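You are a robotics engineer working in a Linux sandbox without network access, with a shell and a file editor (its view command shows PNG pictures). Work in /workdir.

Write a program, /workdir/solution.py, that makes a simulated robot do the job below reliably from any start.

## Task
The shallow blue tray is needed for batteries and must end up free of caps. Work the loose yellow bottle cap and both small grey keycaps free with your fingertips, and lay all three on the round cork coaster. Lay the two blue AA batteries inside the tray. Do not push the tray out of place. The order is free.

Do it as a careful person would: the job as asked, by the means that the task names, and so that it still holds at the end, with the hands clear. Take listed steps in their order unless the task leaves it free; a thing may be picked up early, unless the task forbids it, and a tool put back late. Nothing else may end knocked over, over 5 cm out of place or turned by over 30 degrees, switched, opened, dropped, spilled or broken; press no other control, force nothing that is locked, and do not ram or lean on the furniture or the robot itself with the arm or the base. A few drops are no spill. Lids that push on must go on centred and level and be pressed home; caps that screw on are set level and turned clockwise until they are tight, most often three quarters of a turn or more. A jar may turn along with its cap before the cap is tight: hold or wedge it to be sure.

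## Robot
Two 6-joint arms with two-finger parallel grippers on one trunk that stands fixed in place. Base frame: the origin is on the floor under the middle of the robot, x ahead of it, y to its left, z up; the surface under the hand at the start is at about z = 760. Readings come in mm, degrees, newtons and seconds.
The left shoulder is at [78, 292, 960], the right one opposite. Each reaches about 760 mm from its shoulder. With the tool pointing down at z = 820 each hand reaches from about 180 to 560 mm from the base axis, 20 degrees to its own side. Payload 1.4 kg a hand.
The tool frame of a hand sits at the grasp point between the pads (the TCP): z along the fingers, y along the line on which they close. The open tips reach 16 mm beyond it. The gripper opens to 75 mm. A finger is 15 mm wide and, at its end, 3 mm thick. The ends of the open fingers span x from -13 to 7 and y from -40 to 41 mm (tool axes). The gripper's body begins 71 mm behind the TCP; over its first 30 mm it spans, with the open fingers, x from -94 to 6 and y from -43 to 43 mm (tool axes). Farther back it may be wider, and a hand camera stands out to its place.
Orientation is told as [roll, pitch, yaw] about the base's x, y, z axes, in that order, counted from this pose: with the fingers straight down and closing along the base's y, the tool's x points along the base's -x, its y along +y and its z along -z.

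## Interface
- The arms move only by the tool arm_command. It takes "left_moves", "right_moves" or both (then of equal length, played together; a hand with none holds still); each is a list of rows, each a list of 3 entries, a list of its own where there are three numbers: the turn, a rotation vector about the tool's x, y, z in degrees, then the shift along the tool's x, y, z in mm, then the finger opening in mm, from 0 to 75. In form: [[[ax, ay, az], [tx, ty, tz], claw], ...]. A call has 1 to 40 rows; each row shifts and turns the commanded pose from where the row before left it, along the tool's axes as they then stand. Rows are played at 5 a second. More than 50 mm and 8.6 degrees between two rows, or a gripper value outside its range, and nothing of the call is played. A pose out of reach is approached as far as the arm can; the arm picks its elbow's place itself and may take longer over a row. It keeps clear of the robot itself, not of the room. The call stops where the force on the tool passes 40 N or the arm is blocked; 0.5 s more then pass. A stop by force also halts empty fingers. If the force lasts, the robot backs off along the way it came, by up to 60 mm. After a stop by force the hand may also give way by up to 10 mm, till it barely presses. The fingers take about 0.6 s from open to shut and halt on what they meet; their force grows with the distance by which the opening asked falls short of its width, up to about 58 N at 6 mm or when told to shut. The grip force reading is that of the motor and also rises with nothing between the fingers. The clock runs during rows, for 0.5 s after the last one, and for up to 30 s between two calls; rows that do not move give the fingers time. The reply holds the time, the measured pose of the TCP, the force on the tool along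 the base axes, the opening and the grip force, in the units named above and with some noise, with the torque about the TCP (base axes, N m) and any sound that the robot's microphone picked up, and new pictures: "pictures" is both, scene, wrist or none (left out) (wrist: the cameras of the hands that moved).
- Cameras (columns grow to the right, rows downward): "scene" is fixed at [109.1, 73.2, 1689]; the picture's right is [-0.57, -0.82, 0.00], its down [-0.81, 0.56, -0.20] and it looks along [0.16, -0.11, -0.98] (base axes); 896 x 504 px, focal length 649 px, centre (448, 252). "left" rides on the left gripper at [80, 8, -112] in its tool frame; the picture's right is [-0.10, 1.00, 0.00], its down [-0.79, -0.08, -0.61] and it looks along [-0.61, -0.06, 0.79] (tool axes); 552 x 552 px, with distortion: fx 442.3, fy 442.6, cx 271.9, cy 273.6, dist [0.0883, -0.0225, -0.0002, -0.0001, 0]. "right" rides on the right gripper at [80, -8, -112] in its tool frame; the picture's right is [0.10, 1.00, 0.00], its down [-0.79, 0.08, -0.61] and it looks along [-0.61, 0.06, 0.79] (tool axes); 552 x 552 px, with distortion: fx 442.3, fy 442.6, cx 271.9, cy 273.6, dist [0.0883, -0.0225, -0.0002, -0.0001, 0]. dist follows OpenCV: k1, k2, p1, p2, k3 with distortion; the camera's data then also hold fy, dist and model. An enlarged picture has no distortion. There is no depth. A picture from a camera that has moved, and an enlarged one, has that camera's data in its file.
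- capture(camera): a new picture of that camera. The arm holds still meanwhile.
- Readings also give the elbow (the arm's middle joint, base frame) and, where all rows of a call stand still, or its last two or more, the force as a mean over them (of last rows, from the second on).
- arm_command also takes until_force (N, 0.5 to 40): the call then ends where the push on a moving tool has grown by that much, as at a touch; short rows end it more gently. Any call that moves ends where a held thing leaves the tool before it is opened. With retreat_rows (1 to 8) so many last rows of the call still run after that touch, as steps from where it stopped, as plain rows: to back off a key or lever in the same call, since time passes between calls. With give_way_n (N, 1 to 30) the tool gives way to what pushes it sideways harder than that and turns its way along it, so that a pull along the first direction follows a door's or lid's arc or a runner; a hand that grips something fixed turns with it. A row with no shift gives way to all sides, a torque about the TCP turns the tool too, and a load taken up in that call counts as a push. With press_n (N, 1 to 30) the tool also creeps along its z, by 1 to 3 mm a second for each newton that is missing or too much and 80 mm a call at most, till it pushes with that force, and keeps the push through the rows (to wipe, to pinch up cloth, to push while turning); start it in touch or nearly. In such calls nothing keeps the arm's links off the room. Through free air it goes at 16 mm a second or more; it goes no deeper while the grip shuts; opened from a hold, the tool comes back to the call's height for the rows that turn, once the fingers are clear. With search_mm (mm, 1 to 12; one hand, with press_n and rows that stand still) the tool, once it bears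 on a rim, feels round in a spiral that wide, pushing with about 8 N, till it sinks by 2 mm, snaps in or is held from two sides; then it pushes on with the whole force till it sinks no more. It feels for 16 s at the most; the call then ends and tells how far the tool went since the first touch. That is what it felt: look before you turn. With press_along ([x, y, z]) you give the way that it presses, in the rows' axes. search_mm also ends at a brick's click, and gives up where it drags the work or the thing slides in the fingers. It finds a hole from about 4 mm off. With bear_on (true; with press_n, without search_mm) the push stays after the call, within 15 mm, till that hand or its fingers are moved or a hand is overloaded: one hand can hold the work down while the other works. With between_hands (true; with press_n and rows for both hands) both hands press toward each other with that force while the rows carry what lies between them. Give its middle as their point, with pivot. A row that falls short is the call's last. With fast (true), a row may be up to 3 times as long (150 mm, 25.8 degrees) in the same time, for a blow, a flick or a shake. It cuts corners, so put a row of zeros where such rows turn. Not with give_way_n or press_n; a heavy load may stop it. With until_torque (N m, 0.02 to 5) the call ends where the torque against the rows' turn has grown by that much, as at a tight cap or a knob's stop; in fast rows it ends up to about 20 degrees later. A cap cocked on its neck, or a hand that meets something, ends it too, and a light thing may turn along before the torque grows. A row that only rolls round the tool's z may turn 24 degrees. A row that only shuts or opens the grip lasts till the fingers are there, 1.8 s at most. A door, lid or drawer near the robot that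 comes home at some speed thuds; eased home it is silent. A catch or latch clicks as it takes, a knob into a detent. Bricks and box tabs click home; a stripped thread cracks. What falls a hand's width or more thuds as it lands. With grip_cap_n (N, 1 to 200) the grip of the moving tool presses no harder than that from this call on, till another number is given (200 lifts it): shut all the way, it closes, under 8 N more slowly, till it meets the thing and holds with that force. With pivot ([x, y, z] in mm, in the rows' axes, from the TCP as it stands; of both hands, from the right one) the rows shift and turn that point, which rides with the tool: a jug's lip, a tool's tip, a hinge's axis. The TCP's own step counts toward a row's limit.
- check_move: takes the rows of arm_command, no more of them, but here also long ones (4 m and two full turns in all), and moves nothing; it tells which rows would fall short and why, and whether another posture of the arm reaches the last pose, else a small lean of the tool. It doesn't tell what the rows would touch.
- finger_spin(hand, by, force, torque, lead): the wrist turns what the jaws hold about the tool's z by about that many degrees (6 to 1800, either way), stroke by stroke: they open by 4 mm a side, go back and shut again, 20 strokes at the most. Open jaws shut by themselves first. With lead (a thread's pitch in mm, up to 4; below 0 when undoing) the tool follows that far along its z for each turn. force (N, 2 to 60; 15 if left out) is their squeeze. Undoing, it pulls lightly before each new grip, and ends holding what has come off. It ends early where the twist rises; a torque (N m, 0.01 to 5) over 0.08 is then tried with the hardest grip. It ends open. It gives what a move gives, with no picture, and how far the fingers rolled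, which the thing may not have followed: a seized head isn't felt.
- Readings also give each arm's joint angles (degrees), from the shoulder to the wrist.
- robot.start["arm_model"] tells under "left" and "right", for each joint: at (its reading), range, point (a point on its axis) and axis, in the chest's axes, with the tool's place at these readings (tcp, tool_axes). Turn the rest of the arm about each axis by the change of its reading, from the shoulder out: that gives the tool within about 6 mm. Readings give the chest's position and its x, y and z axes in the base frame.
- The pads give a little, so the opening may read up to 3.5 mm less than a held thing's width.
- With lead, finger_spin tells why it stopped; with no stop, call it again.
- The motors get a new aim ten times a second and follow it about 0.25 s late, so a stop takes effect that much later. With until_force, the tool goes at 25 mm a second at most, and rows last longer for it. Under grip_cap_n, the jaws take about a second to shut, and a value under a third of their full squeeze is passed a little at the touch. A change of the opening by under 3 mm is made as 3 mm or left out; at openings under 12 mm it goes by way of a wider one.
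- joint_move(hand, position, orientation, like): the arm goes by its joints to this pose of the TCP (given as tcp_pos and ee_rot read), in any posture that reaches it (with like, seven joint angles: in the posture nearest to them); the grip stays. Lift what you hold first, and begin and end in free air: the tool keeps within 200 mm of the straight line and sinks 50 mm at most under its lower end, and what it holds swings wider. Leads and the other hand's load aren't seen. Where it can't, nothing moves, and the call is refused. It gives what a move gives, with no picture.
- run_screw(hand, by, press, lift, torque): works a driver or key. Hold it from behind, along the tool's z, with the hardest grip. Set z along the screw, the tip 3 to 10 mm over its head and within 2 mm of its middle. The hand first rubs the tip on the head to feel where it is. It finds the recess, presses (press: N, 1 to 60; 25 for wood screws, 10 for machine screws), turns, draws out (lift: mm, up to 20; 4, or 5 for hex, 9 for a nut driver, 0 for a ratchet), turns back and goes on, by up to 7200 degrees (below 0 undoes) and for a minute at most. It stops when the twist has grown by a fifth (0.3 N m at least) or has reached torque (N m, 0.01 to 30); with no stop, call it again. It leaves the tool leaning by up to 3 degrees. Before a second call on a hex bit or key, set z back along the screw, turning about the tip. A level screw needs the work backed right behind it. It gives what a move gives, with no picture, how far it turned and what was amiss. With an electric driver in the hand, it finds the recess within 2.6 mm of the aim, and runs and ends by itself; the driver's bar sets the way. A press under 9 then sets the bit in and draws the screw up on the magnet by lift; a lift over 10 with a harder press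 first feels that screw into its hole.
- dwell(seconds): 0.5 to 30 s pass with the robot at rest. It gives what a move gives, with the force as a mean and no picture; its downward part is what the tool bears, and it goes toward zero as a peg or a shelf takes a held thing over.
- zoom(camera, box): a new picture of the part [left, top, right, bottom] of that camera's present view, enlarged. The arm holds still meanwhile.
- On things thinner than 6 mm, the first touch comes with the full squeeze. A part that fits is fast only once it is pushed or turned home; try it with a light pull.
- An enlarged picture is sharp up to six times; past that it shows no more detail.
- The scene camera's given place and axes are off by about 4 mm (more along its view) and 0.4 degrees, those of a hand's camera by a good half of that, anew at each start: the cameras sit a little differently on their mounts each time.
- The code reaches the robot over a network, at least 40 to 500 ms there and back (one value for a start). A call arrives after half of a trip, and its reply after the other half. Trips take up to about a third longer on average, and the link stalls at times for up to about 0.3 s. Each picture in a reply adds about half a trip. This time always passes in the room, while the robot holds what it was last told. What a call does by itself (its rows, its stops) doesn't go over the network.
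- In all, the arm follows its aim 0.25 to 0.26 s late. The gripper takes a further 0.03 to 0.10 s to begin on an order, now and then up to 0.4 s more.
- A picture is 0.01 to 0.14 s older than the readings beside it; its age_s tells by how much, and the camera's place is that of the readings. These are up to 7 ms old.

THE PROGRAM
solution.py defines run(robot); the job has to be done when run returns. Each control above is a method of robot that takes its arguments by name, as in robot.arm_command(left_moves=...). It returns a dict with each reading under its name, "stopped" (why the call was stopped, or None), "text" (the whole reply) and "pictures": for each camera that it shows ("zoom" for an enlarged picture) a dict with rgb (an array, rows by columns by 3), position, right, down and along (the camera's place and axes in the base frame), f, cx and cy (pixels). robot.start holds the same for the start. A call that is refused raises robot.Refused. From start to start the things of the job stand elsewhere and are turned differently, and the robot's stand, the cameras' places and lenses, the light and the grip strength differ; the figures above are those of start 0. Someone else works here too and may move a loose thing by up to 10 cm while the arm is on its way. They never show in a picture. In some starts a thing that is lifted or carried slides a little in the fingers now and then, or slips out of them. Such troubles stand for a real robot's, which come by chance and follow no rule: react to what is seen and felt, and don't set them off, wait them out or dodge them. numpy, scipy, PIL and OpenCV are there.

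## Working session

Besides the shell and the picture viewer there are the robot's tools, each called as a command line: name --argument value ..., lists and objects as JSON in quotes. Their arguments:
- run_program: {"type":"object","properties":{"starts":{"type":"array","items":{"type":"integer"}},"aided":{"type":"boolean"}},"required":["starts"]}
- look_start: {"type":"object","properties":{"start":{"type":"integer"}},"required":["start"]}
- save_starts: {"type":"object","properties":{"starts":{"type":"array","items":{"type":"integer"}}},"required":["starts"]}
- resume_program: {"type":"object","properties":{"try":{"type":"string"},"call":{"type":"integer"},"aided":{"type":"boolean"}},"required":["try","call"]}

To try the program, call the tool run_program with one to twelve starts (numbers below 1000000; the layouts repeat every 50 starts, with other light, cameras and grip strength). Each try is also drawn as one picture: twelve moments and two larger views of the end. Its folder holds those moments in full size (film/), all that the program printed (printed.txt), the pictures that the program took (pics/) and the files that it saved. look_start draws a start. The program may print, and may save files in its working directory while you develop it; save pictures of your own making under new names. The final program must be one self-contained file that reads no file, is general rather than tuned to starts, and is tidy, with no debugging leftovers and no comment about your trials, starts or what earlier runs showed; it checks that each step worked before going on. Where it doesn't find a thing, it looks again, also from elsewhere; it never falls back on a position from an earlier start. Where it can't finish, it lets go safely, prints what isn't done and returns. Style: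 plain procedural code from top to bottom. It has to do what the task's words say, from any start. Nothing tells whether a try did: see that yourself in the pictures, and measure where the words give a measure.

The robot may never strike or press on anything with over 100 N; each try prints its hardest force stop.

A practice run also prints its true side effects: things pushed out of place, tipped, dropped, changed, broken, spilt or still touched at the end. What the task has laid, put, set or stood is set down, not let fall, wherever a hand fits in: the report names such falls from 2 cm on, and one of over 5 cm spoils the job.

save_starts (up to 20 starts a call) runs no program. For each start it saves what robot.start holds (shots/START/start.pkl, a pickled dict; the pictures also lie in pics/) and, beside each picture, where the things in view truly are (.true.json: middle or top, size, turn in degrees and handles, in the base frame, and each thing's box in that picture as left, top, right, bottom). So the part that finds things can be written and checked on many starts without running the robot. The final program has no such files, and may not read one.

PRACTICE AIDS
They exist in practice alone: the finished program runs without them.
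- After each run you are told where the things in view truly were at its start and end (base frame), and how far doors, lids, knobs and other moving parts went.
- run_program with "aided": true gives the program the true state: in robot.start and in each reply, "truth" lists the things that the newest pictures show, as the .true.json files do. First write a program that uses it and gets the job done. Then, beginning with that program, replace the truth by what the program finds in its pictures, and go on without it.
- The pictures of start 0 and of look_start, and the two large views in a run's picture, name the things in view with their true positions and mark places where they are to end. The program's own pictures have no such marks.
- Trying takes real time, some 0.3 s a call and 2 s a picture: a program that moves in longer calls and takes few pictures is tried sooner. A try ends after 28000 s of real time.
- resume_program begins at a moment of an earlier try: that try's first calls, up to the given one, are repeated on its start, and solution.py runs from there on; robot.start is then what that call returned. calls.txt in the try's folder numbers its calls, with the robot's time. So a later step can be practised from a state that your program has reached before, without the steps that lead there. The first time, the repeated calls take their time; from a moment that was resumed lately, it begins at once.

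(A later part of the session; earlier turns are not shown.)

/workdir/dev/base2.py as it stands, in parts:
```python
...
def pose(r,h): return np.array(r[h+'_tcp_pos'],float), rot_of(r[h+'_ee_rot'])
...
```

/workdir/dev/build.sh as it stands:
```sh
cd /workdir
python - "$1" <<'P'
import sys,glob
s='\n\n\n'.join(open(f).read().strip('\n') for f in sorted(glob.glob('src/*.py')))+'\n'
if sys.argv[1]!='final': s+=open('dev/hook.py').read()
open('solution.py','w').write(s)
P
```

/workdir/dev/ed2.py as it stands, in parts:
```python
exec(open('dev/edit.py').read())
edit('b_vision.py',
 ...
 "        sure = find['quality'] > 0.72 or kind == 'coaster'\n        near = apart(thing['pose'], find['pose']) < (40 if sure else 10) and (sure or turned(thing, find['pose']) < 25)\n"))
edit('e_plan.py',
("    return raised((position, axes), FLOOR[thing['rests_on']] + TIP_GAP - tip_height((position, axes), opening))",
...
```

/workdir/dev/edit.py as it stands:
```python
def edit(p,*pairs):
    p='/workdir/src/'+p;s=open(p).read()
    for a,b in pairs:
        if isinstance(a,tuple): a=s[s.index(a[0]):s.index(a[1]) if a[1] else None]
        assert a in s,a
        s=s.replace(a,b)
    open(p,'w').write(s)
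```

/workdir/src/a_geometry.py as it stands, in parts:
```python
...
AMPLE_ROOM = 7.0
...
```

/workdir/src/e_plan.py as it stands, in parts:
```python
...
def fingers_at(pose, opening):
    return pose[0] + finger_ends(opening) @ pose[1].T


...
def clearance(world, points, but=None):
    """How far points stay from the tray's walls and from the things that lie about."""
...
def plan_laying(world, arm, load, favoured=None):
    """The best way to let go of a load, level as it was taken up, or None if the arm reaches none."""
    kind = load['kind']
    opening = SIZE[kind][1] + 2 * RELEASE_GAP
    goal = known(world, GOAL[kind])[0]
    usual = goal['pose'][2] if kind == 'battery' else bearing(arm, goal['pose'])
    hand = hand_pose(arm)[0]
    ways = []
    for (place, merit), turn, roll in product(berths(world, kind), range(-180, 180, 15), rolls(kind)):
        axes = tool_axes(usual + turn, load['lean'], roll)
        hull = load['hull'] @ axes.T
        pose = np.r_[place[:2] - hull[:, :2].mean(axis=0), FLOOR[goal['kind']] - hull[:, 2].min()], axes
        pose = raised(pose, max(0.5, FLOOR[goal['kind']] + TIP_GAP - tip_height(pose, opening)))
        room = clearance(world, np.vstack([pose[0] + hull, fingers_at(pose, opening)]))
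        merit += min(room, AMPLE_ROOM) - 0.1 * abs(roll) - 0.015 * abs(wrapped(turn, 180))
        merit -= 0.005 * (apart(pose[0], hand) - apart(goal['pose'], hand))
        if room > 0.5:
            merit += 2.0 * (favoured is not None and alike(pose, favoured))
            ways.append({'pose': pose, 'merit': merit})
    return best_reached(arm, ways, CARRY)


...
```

run_program --starts '[11,12,13,14,15,16,17,18]' --aided true

```text
start 11: the program ran to its end; ended at 253 s after 151 calls; force stops 0; side effects: none; picture: runs/015_start11/film.png
truly, at the start (base frame, mm): lid middle [450.0, -25.0, 770.0], turned 180.0 degrees; coaster middle [327.0, 90.0, 763.0], turned 68.0 degrees; spare w keycap middle [465.0, 28.0, 768.0], turned 180.0 degrees; spare a keycap middle [435.0, 28.0, 768.0], turned 180.0 degrees; alkaline battery middle [484.0, -262.0, 767.0], turned 70.0 degrees; battery tray top [450.0, 0.0, 763.0], turned 180.0 degrees; alkaline battery middle [411.0, -98.0, 767.0], turned 136.0 degrees; battery tray middle [450.0, 0.0, 767.0], turned 180.0 degrees; teal memory stick middle [564.0, -110.0, 764.0], turned -108.0 degrees; orange memory stick middle [572.0, -73.0, 764.0], turned -76.0 degrees; remote dim key middle [582.0, -238.0, 771.0], slid to -0.0 (shut 0.0, open 2.0); light strip remote middle [590.0, -205.0, 765.0], turned 180.0 degrees; remote colour key middle [595.0, -207.0, 771.0], slid to -0.0 (shut 0.0, open 2.0); remote power key middle [607.0, -177.0, 771.0], slid to -0.0 (shut 0.0, open 2.0); mobile phone middle [615.0, 37.0, 764.0], turned -156.0 degrees; wireless charging pad middle [722.0, -150.0, 764.0], turned 180.0 degrees
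truly, at the end (base frame, mm): lid middle [338.0, 70.0, 772.0], turned -129.0 degrees; coaster middle [327.0, 90.0, 763.0], turned 68.0 degrees; spare w keycap middle [338.0, 111.0, 770.0], turned -175.0 degrees; spare a keycap middle [315.0, 108.0, 770.0], turned 141.0 degrees; alkaline battery middle [453.0, 23.0, 771.0], turned 0.0 degrees; battery tray top [449.0, 0.0, 763.0], turned 180.0 degrees; alkaline battery middle [447.0, -18.0, 771.0], turned -179.0 degrees; remote dim key middle [582.0, -238.0, 771.0], slid to -0.0 (shut 0.0, open 2.0); light strip remote middle [590.0, -205.0, 765.0], turned 180.0 degrees; remote colour key middle [595.0, -207.0, 771.0], slid to -0.0 (shut 0.0, open 2.0); battery tray middle [449.0, 0.0, 767.0], turned 180.0 degrees; teal memory stick middle [564.0, -110.0, 764.0], turned -108.0 degrees
truly, parts that move: remote dim key slides from 0 (shut) to 2 (open) mm: -0 at the start, -0 to -0 on the way, -0 at the end; remote colour key slides from 0 (shut) to 2 (open) mm: -0 at the start, -0 to -0 on the way, -0 at the end; remote power key slides from 0 (shut) to 2 (open) mm: -0 at the start, -0 to -0 on the way, -0 at the end
Done.

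start 12: the program ran to its end; ended at 295 s after 161 calls; force stops 0; side effects: none; picture: runs/015_start12/film.png
truly, at the start (base frame, mm): lid middle [450.0, 25.0, 770.0], turned 180.0 degrees; coaster middle [426.0, 266.0, 763.0], turned 97.0 degrees; spare w keycap middle [465.0, 78.0, 768.0], turned 180.0 degrees; spare a keycap middle [435.0, 78.0, 768.0], turned 180.0 degrees; alkaline battery middle [446.0, -72.0, 767.0], turned 112.0 degrees; battery tray top [450.0, 50.0, 763.0], turned 180.0 degrees; alkaline battery middle [374.0, -145.0, 767.0], turned 130.0 degrees; battery tray middle [450.0, 50.0, 767.0], turned 180.0 degrees; teal memory stick middle [564.0, -60.0, 764.0], turned -108.0 degrees; orange memory stick middle [572.0, -23.0, 764.0], turned -76.0 degrees; mobile phone middle [615.0, 87.0, 764.0], turned -156.0 degrees; remote dim key middle [582.0, -188.0, 771.0], slid to -0.0 (shut 0.0, open 2.0); light strip remote middle [590.0, -155.0, 765.0], turned 180.0 degrees; remote colour key middle [595.0, -157.0, 771.0], slid to -0.0 (shut 0.0, open 2.0); remote power key middle [607.0, -127.0, 771.0], slid to -0.0 (shut 0.0, open 2.0); sponge middle [750.0, 55.0, 776.0]
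truly, at the end (base frame, mm): lid middle [434.0, 247.0, 772.0], turned -103.0 degrees; coaster middle [426.0, 266.0, 763.0], turned 97.0 degrees; spare w keycap middle [434.0, 287.0, 770.0], turned -170.0 degrees; spare a keycap middle [414.0, 287.0, 770.0], turned -168.0 degrees; alkaline battery middle [450.0, 24.0, 771.0], turned -180.0 degrees; battery tray top [450.0, 50.0, 763.0], turned 180.0 degrees; alkaline battery middle [451.0, 68.0, 771.0], turned 180.0 degrees; battery tray middle [450.0, 50.0, 767.0], turned 180.0 degrees; remote dim key middle [582.0, -188.0, 771.0], slid to -0.0 (shut 0.0, open 2.0); light strip remote middle [590.0, -155.0, 765.0], turned 180.0 degrees; remote colour key middle [595.0, -157.0, 771.0], slid to -0.0 (shut 0.0, open 2.0); spare drive middle [609.0, -443.0, 763.0], turned 22.0 degrees
truly, parts that move: remote dim key slides from 0 (shut) to 2 (open) mm: -0 at the start, -0 to -0 on the way, -0 at the end; remote colour key slides from 0 (shut) to 2 (open) mm: -0 at the start, -0 to -0 on the way, -0 at the end; remote power key slides from 0 (shut) to 2 (open) mm: -0 at the start, -0 to -0 on the way, -0 at the end
Done.

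start 13: the program ran to its end; ended at 294 s after 157 calls; force stops 0; side effects: none; picture: runs/015_start13/film.png
truly, at the start (base frame, mm): lid middle [400.0, -25.0, 770.0], turned 180.0 degrees; coaster middle [283.0, 175.0, 763.0], turned 74.0 degrees; spare w keycap middle [415.0, 28.0, 768.0], turned 180.0 degrees; spare a keycap middle [385.0, 28.0, 768.0], turned 180.0 degrees; alkaline battery middle [462.0, -182.0, 767.0], turned 1.0 degrees; battery tray top [400.0, 0.0, 763.0], turned 180.0 degrees; alkaline battery middle [311.0, -173.0, 767.0], turned -121.0 degrees; battery tray middle [400.0, 0.0, 767.0], turned 180.0 degrees; remote dim key middle [532.0, -238.0, 771.0], slid to -0.0 (shut 0.0, open 2.0); remote colour key middle [545.0, -207.0, 771.0], slid to -0.0 (shut 0.0, open 2.0); light strip remote middle [540.0, -205.0, 765.0], turned 180.0 degrees; teal memory stick middle [514.0, -110.0, 764.0], turned -108.0 degrees; remote power key middle [557.0, -176.0, 771.0], slid to -0.0 (shut 0.0, open 2.0); orange memory stick middle [522.0, -73.0, 764.0], turned -76.0 degrees; mobile phone middle [565.0, 37.0, 764.0], turned -156.0 degrees; wireless charging pad middle [672.0, -150.0, 764.0], turned 180.0 degrees
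truly, at the end (base frame, mm): lid middle [293.0, 156.0, 772.0], turned -120.0 degrees; coaster middle [283.0, 175.0, 763.0], turned 74.0 degrees; spare w keycap middle [294.0, 194.0, 770.0], turned 105.0 degrees; spare a keycap middle [260.0, 175.0, 770.0], turned 152.0 degrees; alkaline battery middle [404.0, -17.0, 771.0], turned 0.0 degrees; battery tray top [400.0, 0.0, 763.0], turned 180.0 degrees; alkaline battery middle [402.0, 25.0, 771.0], turned -180.0 degrees; remote dim key middle [532.0, -238.0, 771.0], slid to -0.0 (shut 0.0, open 2.0); light strip remote middle [540.0, -205.0, 765.0], turned 180.0 degrees; remote colour key middle [545.0, -207.0, 771.0], slid to -0.0 (shut 0.0, open 2.0); remote power key middle [557.0, -176.0, 771.0], slid to -0.0 (shut 0.0, open 2.0); teal memory stick middle [514.0, -110.0, 764.0], turned -108.0 degrees; battery tray middle [400.0, 0.0, 767.0], turned 180.0 degrees; orange memory stick middle [522.0, -73.0, 764.0], turned -76.0 degrees; spare drive middle [559.0, -493.0, 763.0], turned 22.0 degrees
truly, parts that move: remote dim key slides from 0 (shut) to 2 (open) mm: -0 at the start, -0 to -0 on the way, -0 at the end; remote colour key slides from 0 (shut) to 2 (open) mm: -0 at the start, -0 to -0 on the way, -0 at the end; remote power key slides from 0 (shut) to 2 (open) mm: -0 at the start, -0 to -0 on the way, -0 at the end
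Done.

start 14: the program ran to its end; ended at 329 s after 158 calls; force stops 0; side effects: none; picture: runs/015_start14/film.png
truly, at the start (base frame, mm): lid middle [450.0, 25.0, 770.0], turned 180.0 degrees; coaster middle [353.0, 278.0, 763.0], turned 101.0 degrees; spare w keycap middle [465.0, 78.0, 768.0], turned 180.0 degrees; spare a keycap middle [435.0, 78.0, 768.0], turned 180.0 degrees; alkaline battery middle [438.0, -60.0, 767.0], turned -76.0 degrees; battery tray top [450.0, 50.0, 763.0], turned 180.0 degrees; alkaline battery middle [516.0, -136.0, 767.0], turned -108.0 degrees; battery tray middle [450.0, 50.0, 767.0], turned 180.0 degrees; mobile phone middle [615.0, 87.0, 764.0], turned -156.0 degrees; teal memory stick middle [564.0, -60.0, 764.0], turned -108.0 degrees; orange memory stick middle [572.0, -23.0, 764.0], turned -76.0 degrees; remote dim key middle [582.0, -188.0, 771.0], slid to -0.0 (shut 0.0, open 2.0); light strip remote middle [590.0, -155.0, 765.0], turned 180.0 degrees; remote colour key middle [595.0, -157.0, 771.0], slid to -0.0 (shut 0.0, open 2.0); remote power key middle [607.0, -127.0, 771.0], slid to -0.0 (shut 0.0, open 2.0); microfibre cloth middle [693.0, 395.0, 763.0], its own corners [[799.0, 530.0, 763.0], [561.0, 501.0, 763.0], [586.0, 260.0, 764.0], [829.0, 288.0, 764.0]], 100% lying open
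truly, at the end (base frame, mm): lid middle [361.0, 258.0, 772.0], turned -94.0 degrees; coaster middle [353.0, 278.0, 763.0], turned 101.0 degrees; spare w keycap middle [367.0, 300.0, 770.0], turned 180.0 degrees; spare a keycap middle [340.0, 300.0, 770.0], turned 173.0 degrees; alkaline battery middle [448.0, 27.0, 771.0], turned -180.0 degrees; battery tray top [450.0, 50.0, 763.0], turned 180.0 degrees; alkaline battery middle [454.0, 72.0, 771.0], turned 180.0 degrees; battery tray middle [450.0, 50.0, 767.0], turned 180.0 degrees; remote dim key middle [582.0, -188.0, 771.0], slid to -0.0 (shut 0.0, open 2.0); light strip remote middle [590.0, -155.0, 765.0], turned 180.0 degrees; remote colour key middle [595.0, -157.0, 771.0], slid to -0.0 (shut 0.0, open 2.0)
truly, parts that move: remote dim key slides from 0 (shut) to 2 (open) mm: -0 at the start, -0 to -0 on the way, -0 at the end; remote colour key slides from 0 (shut) to 2 (open) mm: -0 at the start, -0 to -0 on the way, -0 at the end; remote power key slides from 0 (shut) to 2 (open) mm: -0 at the start, -0 to -0 on the way, -0 at the end
Done.

start 15: the program ran to its end; ended at 278 s after 157 calls; force stops 0; side effects: none; picture: runs/015_start15/film.png
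truly, at the start (base frame, mm): lid middle [400.0, -25.0, 770.0], turned 180.0 degrees; coaster middle [369.0, 148.0, 763.0], turned 173.0 degrees; spare w keycap middle [415.0, 28.0, 768.0], turned 180.0 degrees; spare a keycap middle [385.0, 28.0, 768.0], turned 180.0 degrees; alkaline battery middle [471.0, 4.0, 767.0], turned -78.0 degrees; battery tray top [400.0, 0.0, 763.0], turned 180.0 degrees; alkaline battery middle [403.0, -228.0, 767.0], turned 12.0 degrees; battery tray middle [400.0, 0.0, 767.0], turned 180.0 degrees; teal memory stick middle [514.0, -110.0, 764.0], turned -108.0 degrees; remote dim key middle [532.0, -238.0, 771.0], slid to -0.0 (shut 0.0, open 2.0); remote colour key middle [545.0, -207.0, 771.0], slid to -0.0 (shut 0.0, open 2.0); light strip remote middle [540.0, -205.0, 765.0], turned 180.0 degrees; remote power key middle [557.0, -176.0, 771.0], slid to -0.0 (shut 0.0, open 2.0); orange memory stick middle [522.0, -73.0, 764.0], turned -76.0 degrees; mobile phone middle [565.0, 37.0, 764.0], turned -156.0 degrees; wireless charging pad middle [672.0, -150.0, 764.0], turned 180.0 degrees
truly, at the end (base frame, mm): lid middle [378.0, 129.0, 772.0], turned -116.0 degrees; coaster middle [369.0, 148.0, 763.0], turned 173.0 degrees; spare w keycap middle [379.0, 168.0, 770.0], turned 109.0 degrees; spare a keycap middle [348.0, 148.0, 770.0], turned 152.0 degrees; alkaline battery middle [401.0, 23.0, 771.0], turned 180.0 degrees; battery tray top [400.0, 0.0, 763.0], turned 180.0 degrees; alkaline battery middle [404.0, -20.0, 771.0], turned 0.0 degrees; remote dim key middle [532.0, -238.0, 771.0], slid to -0.0 (shut 0.0, open 2.0); light strip remote middle [540.0, -205.0, 765.0], turned 180.0 degrees; remote colour key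 middle [545.0, -207.0, 771.0], slid to -0.0 (shut 0.0, open 2.0); remote power key middle [557.0, -176.0, 771.0], slid to -0.0 (shut 0.0, open 2.0); teal memory stick middle [514.0, -110.0, 764.0], turned -108.0 degrees; battery tray middle [400.0, 0.0, 767.0], turned 180.0 degrees; spare drive middle [559.0, -493.0, 763.0], turned 22.0 degrees; orange memory stick middle [522.0, -73.0, 764.0], turned -76.0 degrees
truly, parts that move: remote dim key slides from 0 (shut) to 2 (open) mm: -0 at the start, -0 to -0 on the way, -0 at the end; remote colour key slides from 0 (shut) to 2 (open) mm: -0 at the start, -0 to -0 on the way, -0 at the end; remote power key slides from 0 (shut) to 2 (open) mm: -0 at the start, -0 to -0 on the way, -0 at the end
Done.

start 16: the program ran to its end; ended at 280 s after 171 calls; force stops 0; side effects: none; picture: runs/015_start16/film.png
truly, at the start (base frame, mm): lid middle [450.0, -25.0, 770.0], turned 180.0 degrees; coaster middle [399.0, 240.0, 763.0], turned -156.0 degrees; spare w keycap middle [465.0, 28.0, 768.0], turned 180.0 degrees; spare a keycap middle [435.0, 28.0, 768.0], turned 180.0 degrees; alkaline battery middle [374.0, -100.0, 767.0], turned 114.0 degrees; battery tray top [450.0, 0.0, 763.0], turned 180.0 degrees; alkaline battery middle [318.0, -117.0, 767.0], turned -53.0 degrees; battery tray middle [450.0, 0.0, 767.0], turned 180.0 degrees; mobile phone middle [615.0, 37.0, 764.0], turned -156.0 degrees; teal memory stick middle [564.0, -110.0, 764.0], turned -108.0 degrees; orange memory stick middle [572.0, -73.0, 764.0], turned -76.0 degrees; light strip remote middle [590.0, -205.0, 765.0], turned 180.0 degrees; remote colour key middle [595.0, -207.0, 771.0], slid to -0.0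 (shut 0.0, open 2.0); remote power key middle [607.0, -177.0, 771.0], slid to -0.0 (shut 0.0, open 2.0); microfibre cloth middle [693.0, 345.0, 763.0], its own corners [[799.0, 480.0, 763.0], [561.0, 451.0, 763.0], [586.0, 210.0, 764.0], [829.0, 238.0, 764.0]], 100% lying open
truly, at the end (base frame, mm): lid middle [409.0, 222.0, 772.0], turned -99.0 degrees; coaster middle [399.0, 240.0, 763.0], turned -156.0 degrees; spare w keycap middle [410.0, 261.0, 770.0], turned 112.0 degrees; spare a keycap middle [374.0, 240.0, 770.0], turned 156.0 degrees; alkaline battery middle [451.0, -21.0, 771.0], turned -180.0 degrees; battery tray top [450.0, 0.0, 763.0], turned 180.0 degrees; alkaline battery middle [453.0, 23.0, 771.0], turned 0.0 degrees; remote dim key middle [582.0, -238.0, 771.0], slid to -0.0 (shut 0.0, open 2.0); light strip remote middle [590.0, -205.0, 765.0], turned 180.0 degrees; remote colour key middle [595.0, -207.0, 771.0], slid to -0.0 (shut 0.0, open 2.0); battery tray middle [450.0, 0.0, 767.0], turned 180.0 degrees; teal memory stick middle [564.0, -110.0, 764.0], turned -108.0 degrees
truly, parts that move: remote colour key slides from 0 (shut) to 2 (open) mm: -0 at the start, -0 to -0 on the way, -0 at the end; remote power key slides from 0 (shut) to 2 (open) mm: -0 at the start, -0 to -0 on the way, -0 at the end; remote dim key slides from 0 (shut) to 2 (open) mm: -0 at the start, -0 to -0 on the way, -0 at the end
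Done.

start 17: the program ran to its end; ended at 250 s after 151 calls; force stops 0; side effects: none; picture: runs/015_start17/film.png
truly, at the start (base frame, mm): lid middle [400.0, -25.0, 770.0], turned 180.0 degrees; coaster middle [293.0, 90.0, 763.0], turned -89.0 degrees; spare w keycap middle [415.0, 28.0, 768.0], turned 180.0 degrees; spare a keycap middle [385.0, 28.0, 768.0], turned 180.0 degrees; alkaline battery middle [308.0, -46.0, 767.0], turned 96.0 degrees; battery tray top [400.0, 0.0, 763.0], turned 180.0 degrees; alkaline battery middle [337.0, -211.0, 767.0], turned -173.0 degrees; battery tray middle [400.0, 0.0, 767.0], turned 180.0 degrees; teal memory stick middle [514.0, -110.0, 764.0], turned -108.0 degrees; remote dim key middle [532.0, -238.0, 771.0], slid to -0.0 (shut 0.0, open 2.0); orange memory stick middle [522.0, -73.0, 764.0], turned -76.0 degrees; remote colour key middle [545.0, -207.0, 771.0], slid to -0.0 (shut 0.0, open 2.0); light strip remote middle [540.0, -205.0, 765.0], turned 180.0 degrees; remote power key middle [557.0, -176.0, 771.0], slid to -0.0 (shut 0.0, open 2.0); mobile phone middle [565.0, 37.0, 764.0], turned -156.0 degrees
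truly, at the end (base frame, mm): lid middle [305.0, 71.0, 772.0], turned -134.0 degrees; coaster middle [293.0, 90.0, 763.0], turned -89.0 degrees; spare w keycap middle [303.0, 108.0, 770.0], turned -178.0 degrees; spare a keycap middle [280.0, 109.0, 770.0], turned 138.0 degrees; alkaline battery middle [399.0, -22.0, 771.0], turned 0.0 degrees; battery tray top [400.0, 0.0, 763.0], turned 180.0 degrees; alkaline battery middle [401.0, 21.0, 771.0], turned -180.0 degrees; remote dim key middle [532.0, -238.0, 771.0], slid to -0.0 (shut 0.0, open 2.0); light strip remote middle [540.0, -205.0, 765.0], turned 180.0 degrees; remote colour key middle [545.0, -207.0, 771.0], slid to -0.0 (shut 0.0, open 2.0); remote power key middle [557.0, -176.0, 771.0], slid to -0.0 (shut 0.0, open 2.0); teal memory stick middle [514.0, -110.0, 764.0], turned -108.0 degrees; battery tray middle [400.0, 0.0, 767.0], turned 180.0 degrees; orange memory stick middle [522.0, -73.0, 764.0], turned -76.0 degrees; spare drive middle [559.0, -493.0, 763.0], turned 22.0 degrees
truly, parts that move: remote dim key slides from 0 (shut) to 2 (open) mm: -0 at the start, -0 to -0 on the way, -0 at the end; remote colour key slides from 0 (shut) to 2 (open) mm: -0 at the start, -0 to -0 on the way, -0 at the end; remote power key slides from 0 (shut) to 2 (open) mm: -0 at the start, -0 to -0 on the way, -0 at the end
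Done.

start 18: the program ran to its end; ended at 276 s after 166 calls; force stops 0; side effects: none; picture: runs/015_start18/film.png
truly, at the start (base frame, mm): lid middle [400.0, -75.0, 770.0], turned 180.0 degrees; coaster middle [311.0, 106.0, 763.0], turned 152.0 degrees; spare w keycap middle [415.0, -22.0, 768.0], turned 180.0 degrees; spare a keycap middle [385.0, -22.0, 768.0], turned 180.0 degrees; alkaline battery middle [401.0, -302.0, 767.0], turned 101.0 degrees; battery tray top [400.0, -50.0, 763.0], turned 180.0 degrees; alkaline battery middle [230.0, -234.0, 767.0], turned -50.0 degrees; remote dim key middle [532.0, -288.0, 771.0], slid to -0.0 (shut 0.0, open 2.0); remote colour key middle [545.0, -257.0, 771.0], slid to -0.0 (shut 0.0, open 2.0); light strip remote middle [540.0, -255.0, 765.0], turned 180.0 degrees; teal memory stick middle [514.0, -160.0, 764.0], turned -108.0 degrees; remote power key middle [557.0, -226.0, 771.0], slid to -0.0 (shut 0.0, open 2.0); orange memory stick middle [522.0, -123.0, 764.0], turned -76.0 degrees; battery tray middle [400.0, -50.0, 767.0], turned 180.0 degrees; wireless charging pad middle [672.0, -200.0, 764.0], turned 180.0 degrees; mobile phone middle [565.0, -13.0, 764.0], turned -156.0 degrees
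truly, at the end (base frame, mm): lid middle [319.0, 89.0, 772.0], turned -127.0 degrees; coaster middle [311.0, 106.0, 763.0], turned 152.0 degrees; spare w keycap middle [286.0, 109.0, 770.0], turned 142.0 degrees; spare a keycap middle [321.0, 125.0, 770.0], turned 83.0 degrees; alkaline battery middle [402.0, -25.0, 771.0], turned 180.0 degrees; battery tray top [400.0, -48.0, 763.0], turned 180.0 degrees; alkaline battery middle [401.0, -70.0, 771.0], turned 0.0 degrees; remote dim key middle [532.0, -288.0, 771.0], slid to -0.0 (shut 0.0, open 2.0); battery tray middle [400.0, -48.0, 767.0], turned 180.0 degrees; light strip remote middle [540.0, -255.0, 765.0], turned 180.0 degrees; remote colour key middle [545.0, -257.0, 771.0], slid to -0.0 (shut 0.0, open 2.0); teal memory stick middle [514.0, -160.0, 764.0], turned -108.0 degrees; remote power key middle [557.0, -226.0, 771.0], slid to -0.0 (shut 0.0, open 2.0); orange memory stick middle [522.0, -123.0, 764.0], turned -76.0 degrees
truly, parts that move: remote dim key slides from 0 (shut) to 2 (open) mm: -0 at the start, -0 to -0 on the way, -0 at the end; remote colour key slides from 0 (shut) to 2 (open) mm: -0 at the start, -0 to -0 on the way, -0 at the end; remote power key slides from 0 (shut) to 2 (open) mm: -0 at the start, -0 to -0 on the way, -0 at the end
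Done.
```

```bash
cd /workdir && cat > dev/sm.py <<'E'
import sys,glob,re,pickle,numpy as np
for run in [r for a in sys.argv[1:] for r in sorted(glob.glob('/workdir/runs/'+a))]:
    o=[];v=0;w=None
    for l in open(run+'/dev.txt'):
        if l.startswith(' V'): v=int(l.split()[0][1:])
        elif l.startswith('> take'): p=l.split();o.append(f"| {p[2][:3]}{p[3][0]}{p[7]}")
        elif l.startswith('< take False'): o.append(f'X@{v}')
        elif l.startswith('< lay False'): o.append(f'LAYX@{v}')
        elif ' move ' in l: w=l.split()[-1]
        elif l.startswith('  fingers'): p=l.split();o.append(('g' if p[1]=='0.0' else 'r')+f"{p[3] if p[1]=='0.0' else w}/{p[-1]}")
        elif l.startswith('> inspect'): o.append('i')
        elif l.startswith('> leads') and v>10: o.append('L'+l.split()[2][:3])
        elif '!!' in l: o.append(f'STOP@{v}({l[5:60].strip()})')
        elif 'Traceback' in l: o.append('CRASH')
        elif l.startswith('   sound'): o.append('SOUND')
    last={};mv=[]
    for k,l in enumerate([l for l in pickle.load(open(run+'/log.pkl','rb')) if l[0]=='view']):
        for t in l[3] or []:
            if t['name'] in('battery tray','coaster') and 'centre' in t:
                c=np.array([*t['centre'][:2],t['yaw']]);n=t['name'][-4:]
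                if n in last:
                    d=c-last[n];d[2]=(d[2]+90)%180-90
                    if np.abs(d).max()>1: mv.append(f"{n}@{k}{d.astype(int).tolist()}")
                last[n]=c
    print(run.split('/')[-1].replace('_start',':'),f'V{v}',*o,*mv)
E
python dev/sm.py '015*'
```

```text
015:11 V30 | capl12 g31.1/5.8 r31.1/11.5 i | keyl5 g16.1/7.2 r16.1/9.8 i | keyl19 g14.7/9.3 r14.7/12.4 i | batr5 X@21 | batr5 g13.6/-0.4 r13.6/8.9 i | batr12 g13.6/-0.9 r13.6/6.3 i i
015:12 V31 | capl5 g31.1/6.2 r30.8/10.1 i | keyl5 g15.4/8.1 r15.4/11.7 i | keyl19 g15.6/7.9 r15.2/11.0 i | batr12 X@21 | batr12 g13.6/-0.3 r13.6/5.0 i | batr26 g13.6/0.1 r13.6/6.6 i i
015:13 V30 | capl5 g31.0/10.5 r31.0/13.5 i | keyl5 g15.4/7.3 r15.4/9.6 i | keyl19 g15.2/8.1 r15.2/10.9 i | batr5 g13.6/-1.2 r13.6/8.9 i | batr5 g13.6/-1.3 r13.6/10.9 i i
015:14 V29 | capl5 g31.1/9.3 r31.1/13.9 i | keyl5 g16.1/6.1 r16.1/9.6 i | keyl19 g15.4/7.6 r15.4/11.7 i | batr12 g13.6/1.6 r13.6/6.7 i | batr26 g13.6/-0.4 r13.6/8.2 i i
015:15 V30 | capl5 g30.9/10.4 r30.9/14.2 i | keyl5 g15.0/8.1 r15.0/11.9 i | keyl19 g15.9/7.0 r15.9/8.9 i | batr12 X@21 | batr12 g13.7/0.7 r13.7/6.0 i | batr5 g13.7/-2.0 r13.7/7.2 i i
015:16 V34 | capl19 g31.0/7.6 r31.0/10.5 i | keyl5 g15.7/6.4 r15.7/9.6 i | keyl19 g15.4/7.3 r15.4/10.7 i | batr5 g13.6/0.3 r13.6/7.1 i | batr12 g13.9/-0.4 i r13.9/8.0 i i
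015:17 V29 | capl5 g31.0/8.4 r31.0/13.1 i | keyl5 g14.6/8.8 r14.6/12.3 i | keyl19 g15.8/7.4 r15.8/11.1 i | batr5 g13.6/1.2 r13.6/6.9 i | batr5 g13.6/-1.7 r13.6/7.7 i i
015:18 V35 | capl19 X@12 | capl12 g31.0/8.3 r31.0/11.1 i | keyl5 X@17 | keyl12 g16.6/5.9 r16.6/8.7 i | keyl5 g16.6/5.2 r16.6/10.1 i | batr5 g13.8/-0.8 r13.8/7.9 i | batr5 g13.8/-2.5 r13.8/7.0 i i tray@24[0, 2, 0]
```

```bash
cd /workdir && python - <<'E'
s=open('dev/sm.py').read()
s=s.replace("    last={};mv=[]\n","    last={};mv=[];seen={}\n").replace("        for t in l[3] or []:\n","""        for t in l[3] or []:
            if t['name'] in('lid','spare w keycap','spare a keycap','alkaline battery') and 'centre' in t and t['centre'][2]<775:
                c=np.array(t['centre']);S=seen.setdefault(t['name'].replace('spare ','').replace('alkaline ','')[:3],[])
                if all(np.abs(c-p).max()>2.5 for _,p in S): S.append((k,c))
""").replace("    print(run.split","    mv+=[f\"\\n    {n}: \"+' '.join(f'@{k}{c.astype(int).tolist()}'.replace(' ','') for k,c in S) for n,S in seen.items() if len(S)>(4 if n=='bat' else 2)]\n    if '-q' in sys.argv: o=[]\n    print(run.split")
open('dev/sm.py','w').write(s)
E
python dev/sm.py -q '015*' '014*' '011*' '009*'; grep -B3 -A12 "> lay" runs/015_start16/dev.txt | tail -17 | cut -c1-150
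```

```text
015:11 V30
015:12 V31
015:13 V30
015:14 V29
015:15 V30
015:16 V34
015:17 V29
015:18 V35 tray@24[0, 2, 0]
014:10 V29
014:4 V33 tray@13[5, -1, 0] 
    w k: @0[515,28,768] @13[519,27,768] @23[439,261,770] 
    a k: @0[485,28,768] @13[489,27,768] @19[408,242,770]
014:5 V31
014:6 V35 tray@21[1, -3, 1]
014:7 V34
014:9 V30
011:1 V38 
    a k: @0[435,78,768] @16[449,16,768] @27[334,157,770]
011:2 V41
011:4 V105 tray@13[2, 0, 0]
011:5 V102 tray@12[2, -1, 0]
009:0 V49 tray@11[3, 0, 0] tray@15[0, 3, 0] 
    a k: @0[435,28,768] @21[454,5,768] @31[345,215,770]
009:1 V114 tray@108[-5, -1, 2] tray@113[-7, -1, 4] 
    w k: @0[465,78,768] @24[306,176,770] @49[301,173,770] @63[297,173,770] 
    bat: @0[387,-193,767] @0[383,-40,767] @102[451,32,771] @108[446,31,771] @113[436,62,774] @113[441,30,771] @114[437,76,771]
--
  fingers 0.0 -> 13.9 8.2 shift [0.8 1.2 0.4] tips -0.4
  140 t235 move r [ 320.7 -117.3  802.5] err [1.2 0.8 1.1] F [0.3, 0.2, -2.5] w 13.9
< take True
> lay
  141 t238 move r [452.5  20.2 810.4] err [0.3 0.6 0.7] F [-5.7, -5.3, -1.7] w 13.9
 V30 r G tra[452,-2,-1]* coa[407,244,0] cap[417,226,0] key[383,244,-25] key[420,265,20] bat[454,-23,-1]*
  143 t241 move r [452.   20.1 801.4] err [-0.3 -0.7 -1.8] F [-6.6, -5.4, 0.9] w 13.9
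  144 t242 move r [452.   20.1 797.4] err [ 1.7  1.3 -3.4] F [2.7, 1.9, -0.3] w 13.9
  145 t243 move r [452.   20.1 797.4] err [-2.7 -1.7 -2.3] F [5.9, 4.4, -3.0] w 13.9
  146 t244 move r [452.   20.1 797.4] err [1.8 2.1 2.3] F [3.4, 2.8, -1.7] w 13.9
  147 t245 move r [452.   20.1 797.4] err [-0.3 -1.1  1. ] F [6.6, 5.9, -1.8] w 13.9
  148 t246 move r [452.   20.1 791.4] err [1.6 2.1 5.5] F [-4.2, -4.5, 1.0] w 13.9
> inspect tray
  149 t248 move r [453.6  22.2 812. ] err [-0.5 -0.6 -0.7] F [-1.1, -1.4, -2.2] w 13.9
  150 t250 move r [443.9  -8.4 840.2] err [-1.1  0.4 -1.4] F [6.5, 4.9, -0.5] w 13.9
 V31 r G tra[454,-4,-1]* coa[407,244,0] cap[417,226,0] key[383,244,-25] key[420,265,20] bat[456,-26,-2]*
```

```bash
cd /workdir && cat > dev/ed3.py <<'E'
exec(open('dev/edit.py').read())
edit('e_plan.py',
("        room = clearance(world, np.vstack([pose[0] + hull, fingers_at(pose, opening)]))\n        merit += min(room, AMPLE_ROOM) - 0.1",
 "        spacing = clearance(world, pose[0] + hull)\n        room = min(spacing, clearance(world, fingers_at(pose, opening)))\n        merit += min(room, AMPLE_ROOM) - 0.5 * max(0.0, 10 - spacing) - 0.1"))
E
python dev/ed3.py && bash dev/build.sh dev
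```

```text
(no output)
```

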